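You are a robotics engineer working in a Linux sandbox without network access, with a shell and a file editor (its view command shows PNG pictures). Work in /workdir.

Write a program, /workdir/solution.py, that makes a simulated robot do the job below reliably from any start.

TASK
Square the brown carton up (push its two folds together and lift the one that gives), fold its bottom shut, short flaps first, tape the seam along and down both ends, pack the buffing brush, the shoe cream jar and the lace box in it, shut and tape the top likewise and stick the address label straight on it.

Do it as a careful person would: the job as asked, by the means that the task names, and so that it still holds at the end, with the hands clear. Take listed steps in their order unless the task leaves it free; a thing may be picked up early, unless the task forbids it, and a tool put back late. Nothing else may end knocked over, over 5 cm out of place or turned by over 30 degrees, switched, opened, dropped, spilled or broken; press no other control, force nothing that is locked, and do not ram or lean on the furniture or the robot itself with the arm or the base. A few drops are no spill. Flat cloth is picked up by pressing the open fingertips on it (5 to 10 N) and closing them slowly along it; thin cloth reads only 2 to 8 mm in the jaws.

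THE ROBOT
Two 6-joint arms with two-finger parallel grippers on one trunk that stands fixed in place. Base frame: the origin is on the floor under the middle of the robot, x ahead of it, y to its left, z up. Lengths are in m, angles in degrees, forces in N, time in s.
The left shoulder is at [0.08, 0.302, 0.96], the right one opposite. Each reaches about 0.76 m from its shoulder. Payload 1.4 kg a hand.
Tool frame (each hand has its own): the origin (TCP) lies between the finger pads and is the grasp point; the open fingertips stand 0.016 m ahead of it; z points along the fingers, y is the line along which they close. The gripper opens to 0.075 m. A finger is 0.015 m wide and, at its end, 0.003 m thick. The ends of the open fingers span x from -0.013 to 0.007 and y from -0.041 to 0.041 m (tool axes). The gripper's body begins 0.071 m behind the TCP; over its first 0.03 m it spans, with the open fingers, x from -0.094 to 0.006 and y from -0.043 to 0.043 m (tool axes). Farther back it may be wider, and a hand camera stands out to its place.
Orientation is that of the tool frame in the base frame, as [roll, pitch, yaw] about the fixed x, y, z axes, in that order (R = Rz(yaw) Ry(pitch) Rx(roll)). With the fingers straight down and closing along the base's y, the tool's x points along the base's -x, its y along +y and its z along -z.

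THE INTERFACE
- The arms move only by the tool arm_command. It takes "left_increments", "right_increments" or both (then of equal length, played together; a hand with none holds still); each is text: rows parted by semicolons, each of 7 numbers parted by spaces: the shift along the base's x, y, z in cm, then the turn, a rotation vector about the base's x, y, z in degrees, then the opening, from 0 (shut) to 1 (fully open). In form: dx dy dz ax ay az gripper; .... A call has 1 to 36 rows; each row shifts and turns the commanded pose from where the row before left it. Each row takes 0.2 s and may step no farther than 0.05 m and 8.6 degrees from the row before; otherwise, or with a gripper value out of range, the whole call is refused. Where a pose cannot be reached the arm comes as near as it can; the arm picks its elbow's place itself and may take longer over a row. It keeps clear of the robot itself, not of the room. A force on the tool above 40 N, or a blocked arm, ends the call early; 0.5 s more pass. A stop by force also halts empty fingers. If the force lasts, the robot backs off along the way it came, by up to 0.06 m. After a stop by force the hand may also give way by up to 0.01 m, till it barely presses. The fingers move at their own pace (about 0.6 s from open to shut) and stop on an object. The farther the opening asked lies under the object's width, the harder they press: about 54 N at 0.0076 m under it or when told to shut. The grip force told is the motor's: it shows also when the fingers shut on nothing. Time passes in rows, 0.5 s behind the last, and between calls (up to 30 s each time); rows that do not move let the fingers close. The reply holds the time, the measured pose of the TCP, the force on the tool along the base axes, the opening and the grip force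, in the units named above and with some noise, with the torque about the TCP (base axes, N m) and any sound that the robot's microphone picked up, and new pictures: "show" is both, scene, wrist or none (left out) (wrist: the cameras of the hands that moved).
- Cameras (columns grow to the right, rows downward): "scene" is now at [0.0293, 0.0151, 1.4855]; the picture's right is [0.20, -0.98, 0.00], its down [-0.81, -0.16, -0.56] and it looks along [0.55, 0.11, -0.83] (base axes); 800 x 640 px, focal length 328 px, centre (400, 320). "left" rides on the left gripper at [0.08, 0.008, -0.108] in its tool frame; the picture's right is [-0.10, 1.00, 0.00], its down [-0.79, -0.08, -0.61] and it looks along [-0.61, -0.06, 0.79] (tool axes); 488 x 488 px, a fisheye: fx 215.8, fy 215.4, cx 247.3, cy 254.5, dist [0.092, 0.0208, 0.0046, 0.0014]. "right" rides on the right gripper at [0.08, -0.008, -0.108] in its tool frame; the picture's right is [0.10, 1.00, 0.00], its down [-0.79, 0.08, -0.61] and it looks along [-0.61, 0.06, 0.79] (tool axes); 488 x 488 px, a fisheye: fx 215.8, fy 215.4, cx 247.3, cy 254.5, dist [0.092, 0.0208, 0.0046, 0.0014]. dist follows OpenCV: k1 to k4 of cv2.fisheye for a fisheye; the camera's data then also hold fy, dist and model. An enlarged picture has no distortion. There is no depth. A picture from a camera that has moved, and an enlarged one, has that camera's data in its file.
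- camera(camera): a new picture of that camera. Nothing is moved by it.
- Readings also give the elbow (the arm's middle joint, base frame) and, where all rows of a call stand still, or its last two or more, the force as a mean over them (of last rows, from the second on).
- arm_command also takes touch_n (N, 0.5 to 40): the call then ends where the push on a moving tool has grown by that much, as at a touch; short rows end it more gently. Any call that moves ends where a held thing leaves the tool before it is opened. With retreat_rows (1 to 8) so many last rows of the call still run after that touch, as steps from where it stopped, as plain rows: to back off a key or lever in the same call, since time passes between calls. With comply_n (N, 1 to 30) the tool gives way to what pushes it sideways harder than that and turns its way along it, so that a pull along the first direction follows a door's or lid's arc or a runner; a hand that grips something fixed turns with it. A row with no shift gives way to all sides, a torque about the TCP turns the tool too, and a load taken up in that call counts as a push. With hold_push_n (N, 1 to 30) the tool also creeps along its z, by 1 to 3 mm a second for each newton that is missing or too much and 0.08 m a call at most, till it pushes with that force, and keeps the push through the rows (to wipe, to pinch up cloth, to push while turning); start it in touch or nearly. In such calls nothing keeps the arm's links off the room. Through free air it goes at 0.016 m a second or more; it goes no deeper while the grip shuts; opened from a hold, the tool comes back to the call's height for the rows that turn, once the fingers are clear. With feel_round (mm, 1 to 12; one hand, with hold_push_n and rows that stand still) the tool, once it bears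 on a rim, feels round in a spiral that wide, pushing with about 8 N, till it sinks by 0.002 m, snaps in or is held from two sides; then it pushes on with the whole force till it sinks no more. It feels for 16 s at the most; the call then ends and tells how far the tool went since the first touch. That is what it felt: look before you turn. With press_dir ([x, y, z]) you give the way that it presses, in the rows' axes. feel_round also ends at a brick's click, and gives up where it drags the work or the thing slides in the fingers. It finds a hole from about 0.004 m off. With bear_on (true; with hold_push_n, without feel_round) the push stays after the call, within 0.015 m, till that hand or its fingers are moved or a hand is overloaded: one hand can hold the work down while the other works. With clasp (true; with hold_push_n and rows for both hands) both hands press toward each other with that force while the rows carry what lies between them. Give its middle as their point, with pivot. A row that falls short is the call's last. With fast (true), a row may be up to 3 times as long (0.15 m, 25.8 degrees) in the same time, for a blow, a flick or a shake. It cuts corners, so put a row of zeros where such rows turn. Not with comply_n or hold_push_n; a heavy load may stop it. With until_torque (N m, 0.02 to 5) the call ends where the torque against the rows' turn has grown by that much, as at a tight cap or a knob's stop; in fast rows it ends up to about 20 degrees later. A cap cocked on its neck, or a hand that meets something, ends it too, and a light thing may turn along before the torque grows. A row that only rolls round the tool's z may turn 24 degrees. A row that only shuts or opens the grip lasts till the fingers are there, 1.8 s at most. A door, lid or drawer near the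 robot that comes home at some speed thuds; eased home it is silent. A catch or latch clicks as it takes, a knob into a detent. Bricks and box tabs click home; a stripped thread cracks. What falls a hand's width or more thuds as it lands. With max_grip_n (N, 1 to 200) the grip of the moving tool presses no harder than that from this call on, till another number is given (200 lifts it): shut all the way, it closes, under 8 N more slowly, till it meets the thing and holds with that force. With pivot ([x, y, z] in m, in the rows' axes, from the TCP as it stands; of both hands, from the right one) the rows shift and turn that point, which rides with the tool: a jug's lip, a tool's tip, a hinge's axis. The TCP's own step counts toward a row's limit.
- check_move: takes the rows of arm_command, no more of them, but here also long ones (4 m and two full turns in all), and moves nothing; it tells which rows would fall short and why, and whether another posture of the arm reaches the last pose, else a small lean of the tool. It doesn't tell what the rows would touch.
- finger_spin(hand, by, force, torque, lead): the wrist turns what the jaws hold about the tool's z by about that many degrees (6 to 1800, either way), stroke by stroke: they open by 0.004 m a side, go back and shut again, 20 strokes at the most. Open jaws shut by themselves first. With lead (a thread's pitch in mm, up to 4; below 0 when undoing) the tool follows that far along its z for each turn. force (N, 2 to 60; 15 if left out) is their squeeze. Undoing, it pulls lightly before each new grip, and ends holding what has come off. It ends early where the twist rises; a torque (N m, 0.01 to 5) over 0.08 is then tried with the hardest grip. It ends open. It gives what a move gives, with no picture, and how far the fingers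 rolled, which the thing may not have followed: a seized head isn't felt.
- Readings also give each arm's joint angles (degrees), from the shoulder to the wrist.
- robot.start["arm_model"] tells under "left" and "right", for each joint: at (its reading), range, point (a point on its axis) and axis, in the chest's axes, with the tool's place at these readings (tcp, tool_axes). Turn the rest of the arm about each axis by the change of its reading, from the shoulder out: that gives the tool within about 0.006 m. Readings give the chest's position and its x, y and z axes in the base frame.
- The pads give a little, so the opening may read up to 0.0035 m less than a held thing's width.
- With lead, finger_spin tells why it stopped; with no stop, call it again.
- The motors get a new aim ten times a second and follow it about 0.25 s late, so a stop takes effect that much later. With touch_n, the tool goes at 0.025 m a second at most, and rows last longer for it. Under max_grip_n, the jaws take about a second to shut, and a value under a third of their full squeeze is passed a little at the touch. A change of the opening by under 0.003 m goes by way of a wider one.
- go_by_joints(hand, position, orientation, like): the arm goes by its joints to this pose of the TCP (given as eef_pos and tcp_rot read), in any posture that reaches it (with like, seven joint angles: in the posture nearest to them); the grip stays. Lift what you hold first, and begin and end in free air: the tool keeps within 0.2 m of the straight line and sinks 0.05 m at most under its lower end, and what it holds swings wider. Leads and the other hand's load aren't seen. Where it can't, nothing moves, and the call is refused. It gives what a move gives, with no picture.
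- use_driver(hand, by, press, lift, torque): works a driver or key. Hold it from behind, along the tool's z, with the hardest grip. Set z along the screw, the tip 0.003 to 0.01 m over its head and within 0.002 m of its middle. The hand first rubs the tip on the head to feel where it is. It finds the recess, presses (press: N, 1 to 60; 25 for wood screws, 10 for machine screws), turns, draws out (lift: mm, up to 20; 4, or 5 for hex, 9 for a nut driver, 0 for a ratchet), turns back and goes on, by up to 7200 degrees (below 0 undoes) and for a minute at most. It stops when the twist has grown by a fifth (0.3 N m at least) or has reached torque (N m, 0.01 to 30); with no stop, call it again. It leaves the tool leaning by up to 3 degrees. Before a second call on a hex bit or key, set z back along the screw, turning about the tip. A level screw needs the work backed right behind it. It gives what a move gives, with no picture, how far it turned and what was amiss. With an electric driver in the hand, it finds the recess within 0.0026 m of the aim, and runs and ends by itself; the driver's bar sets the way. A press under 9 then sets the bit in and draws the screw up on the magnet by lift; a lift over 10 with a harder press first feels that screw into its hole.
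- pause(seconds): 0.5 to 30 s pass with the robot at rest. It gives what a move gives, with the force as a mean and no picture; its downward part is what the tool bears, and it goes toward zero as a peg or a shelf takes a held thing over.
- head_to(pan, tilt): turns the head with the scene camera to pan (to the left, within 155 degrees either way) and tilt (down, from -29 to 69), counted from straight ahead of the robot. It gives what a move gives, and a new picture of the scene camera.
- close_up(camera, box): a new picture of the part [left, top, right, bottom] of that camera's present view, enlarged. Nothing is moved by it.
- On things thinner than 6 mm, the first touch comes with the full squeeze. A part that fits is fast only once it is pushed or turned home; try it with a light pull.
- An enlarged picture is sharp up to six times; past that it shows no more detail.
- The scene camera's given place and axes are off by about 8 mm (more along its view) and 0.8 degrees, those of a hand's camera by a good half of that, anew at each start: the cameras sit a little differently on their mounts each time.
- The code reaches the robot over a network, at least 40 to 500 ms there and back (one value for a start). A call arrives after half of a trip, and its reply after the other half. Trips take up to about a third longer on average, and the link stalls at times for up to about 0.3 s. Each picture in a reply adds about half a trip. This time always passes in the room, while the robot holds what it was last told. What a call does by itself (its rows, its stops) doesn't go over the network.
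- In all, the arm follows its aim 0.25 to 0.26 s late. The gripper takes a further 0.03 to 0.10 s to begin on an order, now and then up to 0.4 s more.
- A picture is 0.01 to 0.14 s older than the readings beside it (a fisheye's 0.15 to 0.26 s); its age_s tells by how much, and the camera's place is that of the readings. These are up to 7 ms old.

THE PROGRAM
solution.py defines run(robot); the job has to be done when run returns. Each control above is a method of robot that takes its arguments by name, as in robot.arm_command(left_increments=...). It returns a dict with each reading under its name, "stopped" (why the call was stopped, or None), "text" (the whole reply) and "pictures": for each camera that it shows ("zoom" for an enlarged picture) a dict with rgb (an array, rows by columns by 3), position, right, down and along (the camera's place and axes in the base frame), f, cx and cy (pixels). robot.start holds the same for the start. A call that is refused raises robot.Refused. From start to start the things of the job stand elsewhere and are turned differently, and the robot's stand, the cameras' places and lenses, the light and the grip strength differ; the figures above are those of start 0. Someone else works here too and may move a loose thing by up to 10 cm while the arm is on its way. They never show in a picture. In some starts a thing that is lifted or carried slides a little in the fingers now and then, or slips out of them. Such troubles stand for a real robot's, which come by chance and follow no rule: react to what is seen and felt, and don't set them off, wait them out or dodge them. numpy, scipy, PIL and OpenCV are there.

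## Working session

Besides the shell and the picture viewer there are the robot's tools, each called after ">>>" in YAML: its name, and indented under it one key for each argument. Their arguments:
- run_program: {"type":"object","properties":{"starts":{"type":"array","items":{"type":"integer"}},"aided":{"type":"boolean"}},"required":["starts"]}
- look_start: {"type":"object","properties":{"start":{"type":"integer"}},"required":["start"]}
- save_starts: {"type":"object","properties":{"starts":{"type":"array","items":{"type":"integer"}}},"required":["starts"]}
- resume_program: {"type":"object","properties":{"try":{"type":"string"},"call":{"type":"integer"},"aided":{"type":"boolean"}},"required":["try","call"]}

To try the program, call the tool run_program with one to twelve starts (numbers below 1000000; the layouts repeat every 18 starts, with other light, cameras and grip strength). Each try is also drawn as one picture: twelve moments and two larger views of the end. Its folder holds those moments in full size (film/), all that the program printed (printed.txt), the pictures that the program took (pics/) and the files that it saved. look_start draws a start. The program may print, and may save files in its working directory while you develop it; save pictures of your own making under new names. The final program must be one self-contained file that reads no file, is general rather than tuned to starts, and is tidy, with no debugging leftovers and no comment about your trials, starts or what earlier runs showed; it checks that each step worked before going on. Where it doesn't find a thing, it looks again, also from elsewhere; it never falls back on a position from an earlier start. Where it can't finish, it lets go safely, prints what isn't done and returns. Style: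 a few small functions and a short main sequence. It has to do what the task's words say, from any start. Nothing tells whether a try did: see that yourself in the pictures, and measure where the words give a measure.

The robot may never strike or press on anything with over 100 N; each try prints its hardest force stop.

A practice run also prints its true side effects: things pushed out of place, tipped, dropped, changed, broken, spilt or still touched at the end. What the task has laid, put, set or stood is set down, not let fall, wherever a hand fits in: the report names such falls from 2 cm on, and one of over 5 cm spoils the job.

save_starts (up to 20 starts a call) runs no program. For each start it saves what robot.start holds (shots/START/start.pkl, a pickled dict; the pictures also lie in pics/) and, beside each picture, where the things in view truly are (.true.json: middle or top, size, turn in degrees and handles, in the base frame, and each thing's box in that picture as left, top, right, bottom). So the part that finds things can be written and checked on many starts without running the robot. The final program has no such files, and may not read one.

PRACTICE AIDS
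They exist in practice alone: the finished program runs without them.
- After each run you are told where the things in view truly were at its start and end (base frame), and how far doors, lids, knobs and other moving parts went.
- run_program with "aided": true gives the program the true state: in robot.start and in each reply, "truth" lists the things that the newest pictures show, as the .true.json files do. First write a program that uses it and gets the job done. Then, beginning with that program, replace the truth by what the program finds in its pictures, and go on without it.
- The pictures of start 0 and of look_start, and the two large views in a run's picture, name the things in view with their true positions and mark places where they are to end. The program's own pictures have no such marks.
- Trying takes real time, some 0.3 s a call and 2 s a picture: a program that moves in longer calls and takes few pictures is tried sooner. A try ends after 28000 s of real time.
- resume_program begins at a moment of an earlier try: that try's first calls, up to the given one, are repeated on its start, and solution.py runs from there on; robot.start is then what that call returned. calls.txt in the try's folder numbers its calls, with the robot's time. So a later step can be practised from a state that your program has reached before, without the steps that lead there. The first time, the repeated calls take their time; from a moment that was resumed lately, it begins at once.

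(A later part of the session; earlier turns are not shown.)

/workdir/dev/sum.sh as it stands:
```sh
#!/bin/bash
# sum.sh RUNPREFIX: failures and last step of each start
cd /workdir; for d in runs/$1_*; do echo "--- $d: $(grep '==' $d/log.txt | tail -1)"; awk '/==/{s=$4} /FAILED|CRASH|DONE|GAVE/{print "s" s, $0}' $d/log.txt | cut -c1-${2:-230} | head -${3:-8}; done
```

```bash
cd /workdir; dev/sum.sh 074 200 12; wc -l src/*
```

```text
--- runs/074_start10: [213 t428] == 11 fold the long flaps of the bottom and tape it real 522
s11 [316 t576] FAILED ('the roller has left its way',) [('seal', 1545), ('tape', 1530), ('run', 1492), ('roll', 1477)]
s11 [331 t602] FAILED ('the carton does not look as it should',) [('run', 1783), ('carry_out', 1678), ('seal', 1544), ('fold_long_flaps', 1391), ('see_carton', 859)]
s11 [340 t612] FAILED ('the carton does not look as it should',) [('run', 1783), ('carry_out', 1678), ('seal', 1544), ('fold_long_flaps', 1391), ('see_carton', 859)]
s11 [347 t621] GAVE UP
--- runs/074_start13: [156 t258] == 5 square the carton up real 285
s5 [178 t298] FAILED ('the carton does not open',) [('<module>', 74), ('run', 1783), ('carry_out', 1678), ('square_up', 1225), ('crack', 1185)]
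s5 [197 t327] FAILED ('stopped in row 9 (right hand): the arm was blocked (hand on something outside); the commanded pose is now the measured one',) [('square_up', 1225), ('crack', 1182), ('go', 293)]
s5 [213 t353] FAILED ('stopped in row 9 (right hand): the arm was blocked (hand on something outside); the commanded pose is now the measured one',) [('square_up', 1225), ('crack', 1182), ('go', 293)]
s5 [220 t365] GAVE UP
--- runs/074_start14: [248 t506] == 11 fold the long flaps of the bottom and tape it real 609
s11 [293 t585] FAILED ('the tape gun is not seen in the hand',) [('carry_out', 1678), ('seal', 1545), ('tape', 1512), ('see_gun', 1460)]
s11 [311 t621] FAILED ('the long flap is not between the fingers',) [('run', 1783), ('carry_out', 1678), ('seal', 1544), ('fold_long_flaps', 1394), ('take_long_flap', 1374)]
s11 [323 t642] FAILED ('the long flap is not between the fingers',) [('run', 1783), ('carry_out', 1678), ('seal', 1544), ('fold_long_flaps', 1394), ('take_long_flap', 1374)]
s11 [330 t656] GAVE UP
--- runs/074_start3: [226 t403] == 11 fold the long flaps of the bottom and tape it real 493
s11 [283 t482] FAILED ('the roller has left its way',) [('seal', 1545), ('tape', 1515), ('run', 1492), ('roll', 1477)]
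s11 [300 t512] FAILED ('the long flap is not between the fingers',) [('run', 1783), ('carry_out', 1678), ('seal', 1544), ('fold_long_flaps', 1394), ('take_long_flap', 1374)]
s11 [312 t530] FAILED ('the long flap is not between the fingers',) [('run', 1783), ('carry_out', 1678), ('seal', 1544), ('fold_long_flaps', 1394), ('take_long_flap', 1374)]
s11 [319 t541] GAVE UP
--- runs/074_start6: [262 t457] == 11 fold the long flaps of the bottom and tape it real 576
s10 [246 t405] FAILED ('stopped in row 14 (right hand): the force on the tool passed its limit at 41 N (the readings are from after the stop); the commanded pose is now the [('set_short_flap', 1360), 
s11 [277 t479] FAILED ('the long flap is not between the fingers',) [('run', 1783), ('carry_out', 1678), ('seal', 1544), ('fold_long_flaps', 1413), ('take_long_flap', 1374)]
s11 [371 t599] FAILED ('stopped in row 13 (left hand): the arm was blocked (hand on something outside); the commanded pose is now the measured one',) [('seal', 1545), ('tape', 1525), ('go', 293)]
s11 [389 t630] FAILED ('the long flap is not between the fingers',) [('run', 1783), ('carry_out', 1678), ('seal', 1544), ('fold_long_flaps', 1394), ('take_long_flap', 1374)]
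s11 [396 t641] GAVE UP
--- runs/074_start7: [303 t598] == 11 fold the long flaps of the bottom and tape it real 694
s4 [176 t314] FAILED ('a pose was out of reach',) [('move', 302), ('go', 293)]
s4 [184 t324] FAILED ('a pose was out of reach',) [('move', 302), ('go', 293)]
s4 [192 t333] FAILED ('a pose was out of reach',) [('move', 302), ('go', 293)]
s4 [200 t343] FAILED ('a pose was out of reach',) [('move', 302), ('go', 293)]
s4 [202 t345] FAILED ('the lace box cannot be picked up',) [('run', 1783), ('carry_out', 1678), ('make_room', 1080), ('shift', 1019), ('pick', 991)]
s6 [258 t453] FAILED ('stopped in row 14 (left hand): the force on the tool passed its limit at 40 N (the readings are from after the stop); the commanded pose is now the  [('carry_out', 1678), ('tip_
s11 [318 t624] FAILED ('the long flap is not between the fingers',) [('run', 1783), ('carry_out', 1678), ('seal', 1544), ('fold_long_flaps', 1413), ('take_long_flap', 1374)]
s11 [388 t745] FAILED ('the roller has left its way',) [('seal', 1545), ('tape', 1518), ('run', 1492), ('roll', 1477)]
s11 [406 t781] FAILED ('the long flap is not between the fingers',) [('run', 1783), ('carry_out', 1678), ('seal', 1544), ('fold_long_flaps', 1394), ('take_long_flap', 1374)]
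s11 [413 t794] GAVE UP
   95 src/00_geometry.py
  292 src/10_arms.py
  165 src/20_cameras.py
  216 src/30_find.py
  349 src/40_job.py
  311 src/50_carton.py
  173 src/60_tape.py
   91 src/70_main.py
 1692 total
```

```bash
cd /workdir; cat src/00_geometry.py src/10_arms.py
```

```text
"""Squares up, tapes, packs and labels a shipping carton with two arms.

Lengths are in m, angles in degrees and forces in N, all in the base frame unless said otherwise.
"""
from collections import namedtuple
from contextlib import suppress
from dataclasses import dataclass
from itertools import product

import cv2
import numpy as np
from scipy.optimize import least_squares
from scipy.spatial.transform import Rotation

X, Y, Z = np.eye(3)
TABLE = 0.74
SIDE = {'left': 1, 'right': -1}
OTHER = {'left': 'right', 'right': 'left'}


class Failed(Exception):
    """A step did not have the effect that it should have."""


def require(condition, complaint):
    if not condition:
        raise Failed(complaint)


# ---------------------------------------------------------------- geometry

def vec(*values):
    return np.array(values, float)


def norm(v):
    return np.linalg.norm(v, axis=-1)


def unit(v):
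    return v / norm(v)


def sin(degrees):
    return np.sin(np.radians(degrees))


def cos(degrees):
    return np.cos(np.radians(degrees))


def bearing(v):
    return np.degrees(np.arctan2(v[1], v[0]))


def wrap(degrees, period=360):
    return (degrees + period / 2) % period - period / 2


def mix(a, b, t):
    return a + (b - a) * t


def skew(v):
    return np.array([[0, -v[2], v[1]], [v[2], 0, -v[0]], [-v[1], v[0], 0]])


def rot(axis, degrees):
    """The rotation about a unit axis."""
    K = skew(axis)
    return np.eye(3) + sin(degrees) * K + (1 - cos(degrees)) * K @ K


def from_rotvec(degrees):
    return Rotation.from_rotvec(degrees, degrees=True).as_matrix()


def turn_between(start, end):
    return Rotation.from_matrix(end @ start.T).as_rotvec(degrees=True)


def frame(z, x):
    """The axes with this z and with x as near the given one as can be."""
    z = unit(z)
    x = unit(x - z * (x @ z))
    return np.column_stack([x, skew(z) @ x, z])


def aim(azimuth, dip, roll=0):
    """Tool axes that point to the azimuth and dip below level, the camera underneath at roll 0."""
    return rot(Z, azimuth) @ rot(Y, dip) @ rot(X, roll) @ frame(X, -Z)


DOWN = aim(0, 90)


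# ---------------------------------------------------------------- the arms

LIMITS = np.array([[-148, 173], [-88, 118], [2, 175], [-88, 88], [2, 178], [-118, 118]], float)
STIFFNESS = vec(80, 80, 80, 10, 10, 10)             # of the motors, N m / rad
FLEX = vec(0, 0.05, 0.05, 0.6, 1.3, 1.3)            # give that the motors don't see, degrees / N m
FRICTION = vec(0.25, 0.55, 0.6, 0.45, 0.4, 0.33)    # how far a moving joint trails its aim
TCP, TIP = np.zeros(3), vec(-0.003, 0, 0.016)       # points in the tool frame
CAMERA, CHEST_CORNER = vec(0.08, 0, -0.108), vec(0.19, 0, 0.865)
OPENING = 0.075
READY = vec(-7, 3, 104, 73, 90, 0)                  # joint angles: over the table's near edge
ASIDE = vec(-78, 10, 96, 74, 90, 0)                 # joint angles: out of the head camera's view


def chain(hand, q):
    """Points on the six joints, their axes, and the tool's place and axes at the angles q."""
    s = SIDE[hand]
    out = vec(cos(q[0]), -s * sin(q[0]), 0)
    side = vec(-out[1], out[0], 0)

    def leaning(degrees):
        return sin(degrees) * out + cos(degrees) * Z

    shoulder = vec(0.06, 0.3 * s, 0.96) + 0.02 * out
    elbow = shoulder + 0.264 * leaning(q[1])
    wrist = elbow + 0.245 * leaning(q[1] + q[2]) + 0.06 * leaning(q[1] + q[2] - 90)
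    ahead, under = leaning(sum(q[1:4])), leaning(sum(q[1:4]) + 90)
    knuckle = wrist + 0.074 * ahead
    z = sin(q[4]) * ahead - s * cos(q[4]) * side
    R = frame(z, rot(z, -s * q[5]) @ under)
    points = np.array([shoulder - 0.02 * out, shoulder, elbow, wrist, knuckle, knuckle])
    axes = np.array([-s * Z, side, side, side, -s * under, -s * z])
    return points, axes, knuckle + R @ vec(0.044, 0, 0.1663), R


def tool_pose(hand, q):
    return chain(hand, q)[2:]


def jacobian(hand, q, at):
    """How far the tool's point `at` moves for each radian of each joint."""
    points, axes, p, R = chain(hand, q)
    return np.cross(axes, p + R @ at - points).T


def joints_for(hand, p, R):
    """The joint angles for a tool pose, or None if it is too far."""
    s = SIDE[hand]
    w = p - R @ vec(0.044, 0, 0.1663) - vec(0.06, 0.3 * s, 0.96)
    out = unit(vec(w[0], w[1], 0))
    z = R[:, 2]
    dip = bearing((z @ out, -z[2]))
    swing = np.degrees(np.arcsin(np.clip(z @ vec(-out[1], out[0], 0), -1, 1)))
    r, h = w @ out - 0.02 - 0.074 * cos(dip), w[2] + 0.074 * sin(dip)
    upper, lower = 0.264, np.hypot(0.245, 0.06)
    c = (r * r + h * h - upper ** 2 - lower ** 2) / (2 * upper * lower)
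    if abs(c) > 1:
        return None
    bend = np.degrees(np.arccos(c))
    shoulder = bearing((h, r)) - bearing((upper + lower * c, lower * sin(bend)))
    elbow = bend + bearing((0.245, 0.06))
    under = -sin(dip) * out - cos(dip) * Z
    roll = bearing((under @ R[:, 0], -under @ R[:, 1]))
    return vec(-s * bearing(w), shoulder, elbow, dip - shoulder - elbow + 90, 90 + s * swing,
               -s * roll)


def margin(hand, p, R):
    """The least room at a tool pose: for the joints in degrees, for the camera in 2 mm."""
    q = joints_for(hand, p, R)
    if q is None:
        return -99
    x, _, z = p + R @ CAMERA - CHEST_CORNER
    return min(*(q - LIMITS[:, 0]), *(LIMITS[:, 1] - q), q[2] - 22, 500 * max(x, z))


def to(p=None, R=None, grip=None, push=None, at=None, finger=None):
    """A waypoint: the tool's point `at` (on one finger, if named) goes to p and pushes so hard.

    Whatever is left out stays as it was.
    """
    given = dict(p=p, R=R, grip=grip, push=push, at=at, finger=finger)
    return {key: value for key, value in given.items() if value is not None}


class Arm:
    """One soft arm: where it truly is, and what to tell it so that it gets and pushes somewhere."""

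    def __init__(self, hand, reply):
        self.hand = hand
        self.error = np.zeros(9)            # of the readings: six joint angles and a shift
        self.bend = np.zeros(6)
        self.at, self.finger, self.load = TCP, 0, None
        self.grip = 0 if reply[hand + '_grip_force'] > 5 else reply[hand + '_finger_gap'] / OPENING
        self.read(reply)
        self.told = self.reading
        self.rest()

    def read(self, reply):
        turned = Rotation.from_euler('xyz', reply[self.hand + '_tcp_rot'], degrees=True)
        self.reading = np.array(reply[self.hand + '_eef_pos']), turned.as_matrix()
        q = joints_for(self.hand, *self.reading)
        self.read_q = np.delete(reply[self.hand + '_joint angles'], 2) if q is None else q
        self.true_q = self.read_q + self.error[:6] + self.bend
        self.true_p, self.true_R = self.pose(self.true_q)
        self.gap = reply[self.hand + '_finger_gap']

    def pose(self, q):
        p, R = tool_pose(self.hand, q)
        return p + self.error[6:], R

    def rest(self):
        """Takes the place where the arm is as its aim."""
        self.p, self.R, self.q = self.now(), self.true_R, self.true_q
        self.push, self.bias, self.way = np.zeros(3), np.zeros(6), np.zeros(6)

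    def point(self):
        return self.at + Y * self.finger * self.grip * OPENING / 2

    def now(self):
        return self.true_p + self.true_R @ self.point()

    def lag(self):
        return self.p - self.now()

    def use(self, at=None, finger=None):
        """Makes another point of the tool the one that is steered."""
        old = self.point()
        if at is not None:
            self.at, self.finger = at, 0
        if finger is not None:
            self.finger = finger
        self.p = self.p + self.R @ (self.point() - old)

    def solve(self, p, R):
        q = joints_for(self.hand, p - R @ self.point() - self.error[6:], R)
        require(q is not None, f'the {self.hand} arm cannot reach so far')
        return q

    def stiffness(self):
        J = jacobian(self.hand, self.q, self.point())
        return np.linalg.inv(J @ (J / STIFFNESS).T)

    def command(self):
        """The pose and opening to ask for, allowing for friction, load and the push."""
        q = self.solve(self.p, self.R)
        self.way = np.where(abs(q - self.q) > 0.03, np.sign(q - self.q), self.way)
        self.q = q
        torque = jacobian(self.hand, q, self.point()).T @ self.push
        if self.load is not None:
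            weight, centre = self.load
            torque += jacobian(self.hand, q, centre)[2] * weight
        self.bend = -FLEX * torque
        asked = (q - self.error[:6] - self.bend + self.bias + self.way * FRICTION
                 + np.degrees(torque / STIFFNESS))
        asked = np.clip(asked, LIMITS[:, 0] + 0.3, LIMITS[:, 1] - 0.3)
        return (*tool_pose(self.hand, asked), min(self.grip, 1))

    def correct(self):
        """Shifts the command by what the joints have fallen short."""
        short = self.q - self.true_q
        reverses = (abs(short) > 0.12) & (short * self.way < 0)
        self.bias = self.bias + 0.8 * short + 0.6 * reverses * self.way * FRICTION
        self.way = np.where(reverses, -self.way, self.way)
        return self.command()


class Bot:
    """Both arms and the cameras."""

    def __init__(self, robot):
        self.robot = robot
        self.reply = robot.pause(seconds=0.5)
        self.arms = {hand: Arm(hand, self.reply) for hand in SIDE}
        self.left, self.right = self.arms.values()
        self.mounts = {camera: np.zeros(6) for camera in ('scene', *SIDE)}
        self.overview = None

    def go(self, left=None, right=None, speed=0.2, spin=50, **options):
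        """Takes one or both hands through a waypoint or a list of them, in step."""
        paths = {hand: [path] if isinstance(path, dict) else path
                 for hand, path in zip(SIDE, (left, right)) if path is not None}
        rows = {hand: [] for hand in paths}
        for i in range(max(map(len, paths.values()))):
            legs = {hand: self.leg(hand, path[i] if i < len(path) else {})
                    for hand, path in paths.items()}
            count = max(max(norm(new.p - old.p) / (0.2 * speed),
                            norm(turn_between(old.R, new.R)) / (0.2 * spin),
                            norm(new.push - old.push) / 3,
                            6 * abs((new.grip - old.grip) * self.arms[hand].finger))
                        for hand, (old, new) in legs.items())
            for t, hand in product(np.linspace(0, 1, int(count) + 2)[1:], legs):
                arm, (old, new) = self.arms[hand], legs[hand]
                arm.R = from_rotvec(turn_between(old.R, new.R) * t) @ old.R
                arm.p, arm.grip = mix(old.p, new.p, t), mix(old.grip, new.grip, t)
                arm.push = mix(old.push, new.push, t)
                rows[hand].append(arm.command())
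        self.send(rows, **options)

    def leg(self, hand, waypoint):
        arm = self.arms[hand]
        arm.use(waypoint.get('at'), waypoint.get('finger'))
        old = Aim(arm.p, arm.R, arm.grip, arm.push)
        return old, old._replace(**{key: waypoint[key] for key in Aim._fields if key in waypoint})

    def move(self, hand, *path, **options):
        self.go(**{hand: list(path)}, **options)

    def together(self, pose, *steps, **options):
        """Takes both hands through the waypoints that pose(hand, *step) gives."""
        self.go(*([pose(hand, *step) for step in steps] for hand in SIDE), **options)

    def travel(self, left=None, right=None):
        """Takes free hands to a waypoint, or to joint angles, by turning each joint evenly."""
        legs = {}
        for arm, goal in zip(self.arms.values(), (left, right)):
            if isinstance(goal, dict):
                arm.use(goal.get('at'), goal.get('finger'))
                arm.grip = goal.get('grip', arm.grip)
                goal = arm.solve(goal['p'], goal['R'])
            if goal is not None:
                legs[arm] = arm.q, goal
        count = max(abs(end - start).max() for start, end in legs.values()) / 11
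        rows = {arm.hand: [] for arm in legs}
        for t, arm in product(np.linspace(0, 1, int(count) + 2)[1:], legs):
            p, arm.R = arm.pose(mix(*legs[arm], t))
            arm.p, arm.push = p + arm.R @ arm.point(), np.zeros(3)
            rows[arm.hand].append(arm.command())
        self.send(rows)

    def settle(self, *hands, tries=1, within=0.0012):
        """Brings free hands nearer to their aims."""
        for _ in range(tries):
            rows = {hand: [self.arms[hand].correct()] for hand in hands or SIDE
                    if norm(self.arms[hand].lag()) > within}
            if rows:
                self.send(rows)

    def send(self, rows, **options):
        lines = {hand: [] for hand in rows}
        for commands in zip(*rows.values()):
            steps = [np.r_[100 * (p - self.arms[hand].told[0]),
                           turn_between(self.arms[hand].told[1], R)]
                     for hand, (p, R, _) in zip(rows, commands)]
            parts = 1 + int(max(max(norm(step[:3]) / 4.9, norm(step[3:]) / 8.5) for step in steps))
            for hand, step, (p, R, grip) in zip(rows, steps, commands):
                lines[hand] += [' '.join(f'{x:.4f}' for x in (*step / parts, grip))] * parts
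                self.arms[hand].told = p, R
        for i in range(0, len(lines[hand]), 36):
            texts = {hand + '_increments': ';'.join(lines[hand][i:i + 36]) for hand in lines}
            self.take(self.robot.arm_command(**texts, **options))

    def take(self, reply):
        self.reply = reply
        for arm in self.arms.values():
            arm.read(reply)
        if reply['stopped'] or 'out of reach' in reply['text']:
            for arm in self.arms.values():
                arm.told = arm.reading
                arm.rest()
            raise Failed(reply['stopped'] or 'a pose was out of reach')

    def pause(self, seconds):
        self.take(self.robot.pause(seconds=seconds))

    def heard(self, sound):
        lines = self.reply['text'].split('\n')
        return any(line.startswith('heard') and sound in line for line in lines)

    def view(self, picture, camera):
        if camera == 'scene':
            return View(picture).mounted(self.mounts[camera])
        arm = self.arms[camera]
        view = View(picture).carried(arm.reading, (arm.true_p, arm.true_R))
        return view.mounted(self.mounts[camera])

    def look(self, point, radius):
        """An enlarged picture of a place, from the head."""
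        width, height = self.overview.size
        half = np.clip(self.overview.f * radius / norm(point - self.overview.position), 54, 300)
        half = vec(half * width / height, half)
        middle = np.clip(self.overview.project(point), half, vec(width, height) - half)
        box = [int(x) for x in (*(middle - half), *(middle + half))]
        return self.view(self.robot.close_up(camera='scene', box=box)['pictures']['zoom'], 'scene')

    def look_from(self, hand):
        return self.view(self.robot.camera(camera=hand)['pictures'][hand], hand)


Aim = namedtuple('Aim', 'p R grip push')
FREE = np.zeros(3)
```

```bash
cd /workdir; cat src/20_cameras.py src/30_find.py
```

```text
# ---------------------------------------------------------------- the cameras

POSTURES = [(56, 35, 104, -10, 138, -96), (25, 3, 124, 7, 127, -99), (-6, 1, 126, 6, 57, -59),
            (-19, 27, 93, 65, 17, -92), (28, 31, 61, 74, 81, -63), (24, 4, 99, 65, 95, -34),
            (53, 56, 49, 61, 148, 23), (42, 28, 79, 62, 99, 106), (40, 13, 121, 3, 128, 95),
            (14, 22, 142, -57, 72, 62), (22, 29, 108, 2, 54, 102), (13, 0, 118, 40, 46, 98),
            (-30, 14, 136, 28, 19, 77), (21, 45, 76, 46, 30, 31)]
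FINGERS_IN_PICTURE = np.array([(170, 205), (200, 205), (205, 345), (300, 345), (300, 205),
                               (340, 205), (430, 300), (430, 488), (70, 488), (70, 300)])


class View:
    """A picture with its camera's place and lens."""

    def __init__(self, picture, position=None, axes=None):
        self.picture, self.rgb, self.f = picture, picture['rgb'], picture['f']
        self.size = self.rgb.shape[1::-1]
        self.position = np.array(picture['position']) if position is None else position
        given = np.column_stack([picture[axis] for axis in ('right', 'down', 'along')])
        self.axes = given if axes is None else axes
        self.centre = vec(picture['cx'], picture['cy']) - 0.5
        self.scale = vec(self.f, picture.get('fy', self.f))
        self.fisheye = [*picture['dist'][::-1], 1] if 'dist' in picture else None

    def carried(self, old, new):
        """The view with the hand that carries the camera at a new pose in place of the old."""
        turn = new[1] @ old[1].T
        return View(self.picture, new[0] + turn @ (self.position - old[0]), turn @ self.axes)

    def mounted(self, error):
        """The view corrected by a shift and a turn of the camera on its mount."""
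        return View(self.picture, self.position + self.axes @ error[:3],
                    self.axes @ from_rotvec(error[3:6]))

    def project(self, points):
        d = (points - self.position) @ self.axes
        if self.fisheye is None:
            return self.centre + self.scale * d[..., :2] / d[..., 2:]
        r = norm(d[..., :2])[..., None] + 1e-12
        angle = np.arctan2(r, d[..., 2:])
        angle = angle * np.polyval(self.fisheye, angle ** 2)
        return self.centre + self.scale * angle * d[..., :2] / r

    def rays(self, pixels):
        """Unit directions of pixels, in the camera's axes."""
        d = (pixels - self.centre) / self.scale
        r = norm(d)[..., None] + 1e-9
        angle = np.arctan(r)
        if self.fisheye is not None:
            grid = np.linspace(0, 1.4, 400)
            angle = np.interp(r, grid * np.polyval(self.fisheye, grid ** 2), grid)
        return np.concatenate([np.sin(angle) * d / r, np.cos(angle)], -1)


def features(view):
    grey = cv2.cvtColor(view.rgb, cv2.COLOR_RGB2GRAY)
    mask = None
    if view.fisheye is not None:
        mask = cv2.circle(np.zeros_like(grey), tuple(map(int, view.centre)), 262, 255, -1)
        cv2.fillPoly(mask, [FINGERS_IN_PICTURE], 0)
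    sift = cv2.SIFT_create(1300, contrastThreshold=0.015, enable_precise_upscale=True)
    points, looks = sift.detectAndCompute(grey, mask)
    return view.rays(np.array([p.pt for p in points])), np.sqrt(looks / looks.sum(1)[:, None])


def ray_miss(baseline, a, b):
    """The angle in radians by which two rays fail to meet."""
    na, nb = np.cross(baseline, a), np.cross(baseline, b)
    return (na * b).sum(-1) / np.sqrt((na ** 2).sum(-1) + (nb ** 2).sum(-1) + 1e-12)


def shared_features(views):
    """Rows of two view numbers and the two rays to a feature that both views show."""
    found, rows = [features(view) for view in views], []
    for i, j in zip(*np.tril_indices(len(views), -1)):
        baseline = views[j].position - views[i].position
        likeness = found[i][1] @ found[j][1].T
        own, best = np.arange(len(likeness)), likeness.argmax(1)
        first, mutual = likeness[own, best], likeness.argmax(0)[best] == own
        likeness[own, best] = 0
        clear = mutual & (1 - first < 0.64 * (1 - likeness.max(1)))
        a, b = found[i][0][clear], found[j][0][best[clear]]
        near = abs(ray_miss(baseline, a @ views[i].axes.T, b @ views[j].axes.T)) < 0.2
        a, b = a[near], b[near]
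        if len(a) < 12 or norm(baseline) < 0.02:
            continue
        _, good = cv2.findEssentialMat(a[:, :2] / a[:, 2:], b[:, :2] / b[:, 2:], np.eye(3),
                                       cv2.RANSAC, 0.999, 0.006)
        if good is not None and good.sum() >= 12:
            kept = np.flatnonzero(good)
            rows += [(i, j, *a[k], *b[k]) for k in kept[::1 + len(kept) // 60]]
    require(len(rows) > 300, 'the cameras see too little in common')
    return np.array(rows)


def camera_errors(shots):
    """The errors of mounts and joint readings that make all pictures agree, and the points seen.

    A shot is a camera's name, the joint readings of its arm and its view.
    """
    rows = shared_features([view for _, _, view in shots])
    i, j = rows[:, :2].astype(int).T
    of_hand = [0.004] * 3 + [0.4] * 3 + [0.5, 0.5, 0.5, 3, 3, 4, 0.012, 0.012, 0.006]
    spread = np.r_[[0.008] * 3, [0.8] * 3, of_hand, of_hand]
    read = [None if q is None else tool_pose(camera, q) for camera, q, _ in shots]

    def named(x):
        return dict(zip(('scene', *SIDE), np.split(x * spread, [6, 21])))

    def rays(x):
        errors, views = named(x), []
        for (camera, q, view), pose in zip(shots, read):
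            if q is not None:
                p, R = tool_pose(camera, q + errors[camera][6:12])
                view = view.carried(pose, (p + errors[camera][12:], R))
            views.append(view.mounted(errors[camera]))
        places, axes = np.array([v.position for v in views]), np.array([v.axes for v in views])
        return (places[j] - places[i], np.einsum('nij,nj->ni', axes[i], rows[:, 2:5]),
                np.einsum('nij,nj->ni', axes[j], rows[:, 5:]), places[i])

    def misfit(x, scale):
        miss = ray_miss(*rays(x)[:3]) / scale
        return np.r_[0.5 * np.sign(miss) * np.sqrt(np.log1p(miss ** 2)), x]

    x = np.zeros(len(spread))
    for scale in (0.05, 0.015, 0.005, 0.0025):
        x = least_squares(misfit, x, args=(scale,), max_nfev=8, ftol=1e-4).x
    baseline, a, b, origin = rays(x)
    miss, normal = abs(ray_miss(baseline, a, b)), np.cross(a, b)
    require(np.median(miss) < 0.005, 'the pictures do not agree')
    depth = (np.cross(baseline, b) * normal).sum(1) / ((normal ** 2).sum(1) + 1e-12)
    return named(x), (origin + a * depth[:, None])[(miss < 0.004) & (norm(normal) > 0.25)]


def calibrate(bot):
    """Finds the errors of cameras and arms from pictures of the table. Gives the points seen."""
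    bot.travel(READY, READY)
    bot.travel(ASIDE, ASIDE)
    bot.overview = View(bot.robot.head_to(pan=0, tilt=57)['pictures']['scene'])
    views = [bot.overview, bot.look(vec(0.75, -0.04, 0.85), 0.22),
             *(bot.look(vec(0.48, y, TABLE), 0.22) for y in (-0.15, 0.2))]
    shots = [('scene', None, View(view.picture)) for view in views]
    for hand, arm in bot.arms.items():
        bot.travel(**{hand: READY})
        for posture in POSTURES:
            bot.travel(**{hand: vec(*posture)})
            bot.pause(0.5)
            shots.append((hand, arm.read_q, View(bot.robot.camera(camera=hand)['pictures'][hand])))
        bot.travel(**{hand: READY})
        bot.travel(**{hand: ASIDE})
    errors, points = camera_errors(shots)
    correct(bot, errors)
    return points


def correct(bot, errors):
    """Adds errors of the mounts, and for the hands of their arms' readings, to those known."""
    for camera, error in errors.items():
        bot.mounts[camera] = bot.mounts[camera] + error[:6]
    for hand, arm in bot.arms.items():
        arm.error = arm.error + errors[hand][6:]
        arm.read(bot.reply)
        arm.p, arm.R, arm.q = arm.now(), arm.true_R, arm.true_q



# ---------------------------------------------------------------- finding things

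def block(length, width, low, high, x=0, y=0):
    return np.array(list(product(x + length * vec(-0.5, 0, 0.5), y + width * vec(-0.5, 0, 0.5),
                                 (low, high))))


def disc(radius, low, high, x=0, y=0):
    return np.array([(x + radius * cos(a), y + radius * sin(a), z)
                     for a in range(0, 360, 15) for z in (low, high)])


class Place(namedtuple('Place', 'x y yaw z', defaults=[0])):
    """Level axes on the table, or z above it."""

    @property
    def axes(self):
        return rot(Z, self.yaw)

    def placed(self, points):
        return vec(self.x, self.y, TABLE + self.z) + points @ self.axes.T

    def at(self, x=0, y=0, z=0):
        return self.placed(vec(x, y, z))

    def own(self, points):
        return (points - self.at()) @ self.axes

    def towards(self, other, t):
        return Place(*mix(vec(*self), vec(*other), t))

    def near(self, other, distance, degrees):
        return norm(self.own(other.at())[:2]) < distance and abs(self.yaw - other.yaw) < degrees


@dataclass(eq=False)
class Thing:
    name: str
    colour: str
    period: int         # it looks the same after a turn by so much
    parts: list         # convex, and all of that colour
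    bulk: list          # blocks that hold all of it


FLAT = Thing('flat carton', 'card', 180, [block(0.254, 0.366, 0.004, 0.0125)],
             [block(0.254, 0.37, 0, 0.0125)])
BRUSH = Thing('buffing brush', 'card', 180, [block(0.117, 0.039, 0.018, 0.033)],
              [block(0.12, 0.042, 0, 0.034)])
JAR = Thing('shoe cream jar', 'lid', 10, [disc(0.0255, 0.028, 0.041)],
            [block(0.048, 0.048, 0, 0.041)])
LACES = Thing('lace box', 'yellow', 180, [block(0.085, 0.045, 0, 0.024)],
              [block(0.085, 0.045, 0, 0.024)])
LABEL = Thing('address label', 'white', 180, [block(0.114, 0.076, 0.075, 0.075)],
              [block(0.118, 0.12, 0, 0.075, 0.026), block(0.114, 0.076, 0.07, 0.075)])
GUN = Thing('tape gun', 'red', 360, [disc(0.0365, 0.0555, 0.0555, 0.037, 0.0095),
                                     block(0.128, 0.019, 0.014, 0.044, -0.086, -0.018)],
            [block(0.108, 0.108, 0, 0.058, 0.037, 0.0085), block(0.13, 0.024, 0, 0.046, -0.087, -0.018),
             block(0.08, 0.06, 0, 0.058, 0.115, -0.035)])
ROLL = disc(0.054, 0.007, 0.055, 0.037, 0.0085)

HALF_LENGTH, HALF_WIDTH = 0.1136, 0.0785        # of the carton's outside
LONG_HINGE, SHORT_HINGE, FLAP = 0.0765, 0.1117, 0.0765
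OPEN_END, SHUT_END = 0.127, 0.055               # how far these are from the walls' middle
BOTTOM_UP, UPRIGHT = 0.1765, 0.1025             # how high the upper hinges then are


def lying(far_end, lean):
    """The carton on its side, open towards the robot, its short walls leaning to the left."""
    body = block(OPEN_END + far_end, 2 * HALF_LENGTH, 0, 2 * HALF_WIDTH, (far_end - OPEN_END) / 2)
    return [body + np.outer(body[:, 2], vec(0, sin(lean), cos(lean) - 1)) - Y * HALF_WIDTH * sin(lean)]


def standing(hinge, *folds):
    """The standing carton with its near, far, right and left upper flap folded in so far."""
    parts = [block(2 * HALF_WIDTH, 2 * HALF_LENGTH, 0, hinge + 0.002)]
    for fold, turn in zip(folds, (0, 180, 90, 270)):
        out, half = (SHORT_HINGE, LONG_HINGE) if turn % 180 else (LONG_HINGE, SHORT_HINGE)
        flap = block(0.004, 2 * half, 0, FLAP) @ rot(Y, fold).T + vec(-out, 0, hinge)
        parts.append(flap @ rot(Z, turn).T)
    return parts


def table_blue(view):
    r, g, b = cv2.split(np.float32(view.rgb))
    bluish = (b > 1.15 * r) & (b > 1.02 * g) & (g > 1.05 * r) & (g > 40)
    require(bluish.sum() > 500, 'the table is not in view')
    return np.median(view.rgb[bluish], 0)


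def filled(outlines, shape):
    mask = np.zeros(shape, np.uint8)
    for outline in outlines:
        cv2.fillConvexPoly(mask, cv2.convexHull(np.int32(outline * 16)), 1, shift=4)
    return mask


def climb(score, start, steps, rounds=5):
    """Goes uphill from the start, one number or two at a time, in ever shorter steps."""
    x, best = vec(*start), score(vec(*start))
    single = np.diag(steps)[np.flatnonzero(steps)]
    moves = [*single, *(a + s * b for i, a in enumerate(single[:3]) for b in single[:i]
                        for s in (1, -1))]
    for scale in 0.5 ** np.arange(rounds):
        better = True
        while better:
            better = False
            for move, sign in product(moves, (scale, -scale)):
                while (value := score(x + sign * move)) > best:
                    x, best, better = x + sign * move, value, True
    return x


class Sight:
    """The colours in a view, with the table's blue as the measure of the light."""

    def __init__(self, view, blue=None):
        self.view = view
        blue = table_blue(view) if blue is None else blue
        rgb = cv2.GaussianBlur(view.rgb, (0, 0), 0.8)
        balanced = np.float32(rgb * vec(0.8, 1, 1.2) / blue)
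        hue, sat, value = cv2.split(cv2.cvtColor(balanced, cv2.COLOR_RGB2HSV))
        hue = wrap(hue - 60) + 60
        table = (hue > 170) & (sat > 0.12) & (value > 0.4) & (rgb.min(2) < 225)
        white = (sat < 0.25) & (value > 1.4) & ~table
        card = (hue > 22) & (hue < 48) & (sat > 0.2) & (sat < 0.6) & (value > 0.25)
        tape = (hue > 20) & (hue < 42) & (sat > 0.58)
        red = (abs(hue) < 11) & (sat > 0.35)
        masks = dict(table=table, white=white, card=card, tape=tape, red=red, carton=card | tape,
                     lid=(hue > 9) & (hue < 26) & (sat > 0.17),
                     yellow=(hue > 39) & (hue < 70) & (sat > 0.2) | white)
        self.masks = {name: np.float32(mask) for name, mask in masks.items()}

    def table_top(self):
        """A mask of the table top with all that is on it."""
        blue = cv2.erode(np.uint8(self.masks['table']), np.ones((7, 7)))
        patches = cv2.connectedComponents(blue)[1]
        sizes = np.bincount(patches[patches > 0], minlength=2)
        large = np.argwhere((sizes > 0.1 * sizes.max())[patches])[:, ::-1]
        require(len(large), 'the table is not in view')
        return np.float32(cv2.dilate(filled([large], blue.shape), np.ones((7, 7))))

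    def from_above(self, image, height, cell=0.004):
        """An image redrawn as the plan of a level plane, and the place of each cell."""
        x, y = np.meshgrid(np.arange(0.1, 0.9, cell), np.arange(-0.75, 0.75, cell), indexing='ij')
        points = np.dstack([x, y, np.full_like(x, TABLE + height)])
        pixels = np.float32(self.view.project(points))
        pixels[(points - self.view.position) @ self.view.axes[:, 2] < 0.02] = -1
        return cv2.remap(image, pixels, None, cv2.INTER_LINEAR), points

    def table_edges(self):
        """The x of the table's near edge and the y of its right and its left edge."""
        plan, points = self.from_above(self.table_top(), 0)
        x, y = points[plan > 0.5][:, :2].T
        beside = y[abs(x - 0.48) < 0.02]
        return x[abs(y) < 0.2].min() + 0.008, beside.min(), beside.max()

    def search(self, thing, around=None, cell=0.004):
        """Where the thing's outline best matches a patch of its colour that stands alone."""
        evidence = self.masks[thing.colour] * self.table_top() - 0.8 * self.masks['table']
        plan, points = self.from_above(evidence, np.mean([p[:, 2].max() for p in thing.parts]), cell)
        likely = 1 if around is None else norm(around.own(points)[..., :2]) < 0.2
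        reach = int(norm(np.vstack(thing.parts)[:, :2]).max() / cell) + 6
        found = []
        for yaw in range(-thing.period // 2, thing.period // 2, 10):
            outlines = [(part @ rot(Z, yaw).T)[:, 1::-1] / cell + reach for part in thing.parts]
            inside = filled(outlines, (2 * reach + 1,) * 2)
            rim = cv2.dilate(inside, np.ones((9, 9))) - cv2.dilate(inside, np.ones((3, 3)))
            kernel = inside / inside.sum() - 0.7 * rim / rim.sum()
            score = likely * cv2.filter2D(plan, -1, kernel, borderType=cv2.BORDER_CONSTANT)
            found.append((score.max(), Place(*points.reshape(-1, 3)[score.argmax(), :2], yaw)))
        return max(found)[1]

    def covered(self, image, parts):
        """The sum of an image over the outline of convex parts, and that outline's area."""
        outlines = [self.view.project(part) for part in parts]
        corners = np.vstack(outlines)
        low, high = np.int32(np.clip([corners.min(0), corners.max(0) + 2], 0, self.view.size))
        patch = image[low[1]:high[1], low[0]:high[0]]
        if not patch.size:
            return 0, 1
        mask = filled([outline - low for outline in outlines], patch.shape)
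        area = cv2.countNonZero(mask)
        return cv2.mean(patch, mask)[0] * area, max(area, 1)

    def share(self, colour, parts):
        return np.divide(*self.covered(self.masks[colour], parts))

    def spill(self, colour, parts):
        """The share of a colour in a band round the outline of the parts."""
        middle = np.vstack(parts).mean(0)
        outer, inner = (self.covered(self.masks[colour], [mix(middle, part, scale) for part in parts])
                        for scale in (1.3, 1.08))
        return (outer[0] - inner[0]) / max(outer[1] - inner[1], 1)

    def fit(self, colour, shape, starts, steps, spread=np.inf):
        """The numbers for which a shape covers most of its colour and least of the table."""
        evidence = self.masks[colour] - 0.2 - 0.6 * self.masks['table']
        weight = 0.004 * self.covered(evidence, shape(vec(*starts[0])))[1]

        def score(x, start=None):
            stray = 0 if start is None else np.sum(((x - start) / spread) ** 2)
            return self.covered(evidence, shape(x))[0] - weight * stray

        return max((climb(lambda x: score(x, start), start, steps) for start in starts), key=score)

    def locate(self, thing, around=None):
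        """The thing's place, or None if it doesn't show."""
        def shape(x):
            return [Place(*x).placed(part) for part in thing.parts]

        x = self.fit(thing.colour, shape, [self.search(thing, around)[:3]], (0.006, 0.006, 4))
        if self.share(thing.colour, shape(x)) < 0.65 or self.share('table', shape(x)) > 0.1:
            return None
        return Place(x[0], x[1], wrap(x[2], thing.period))
```

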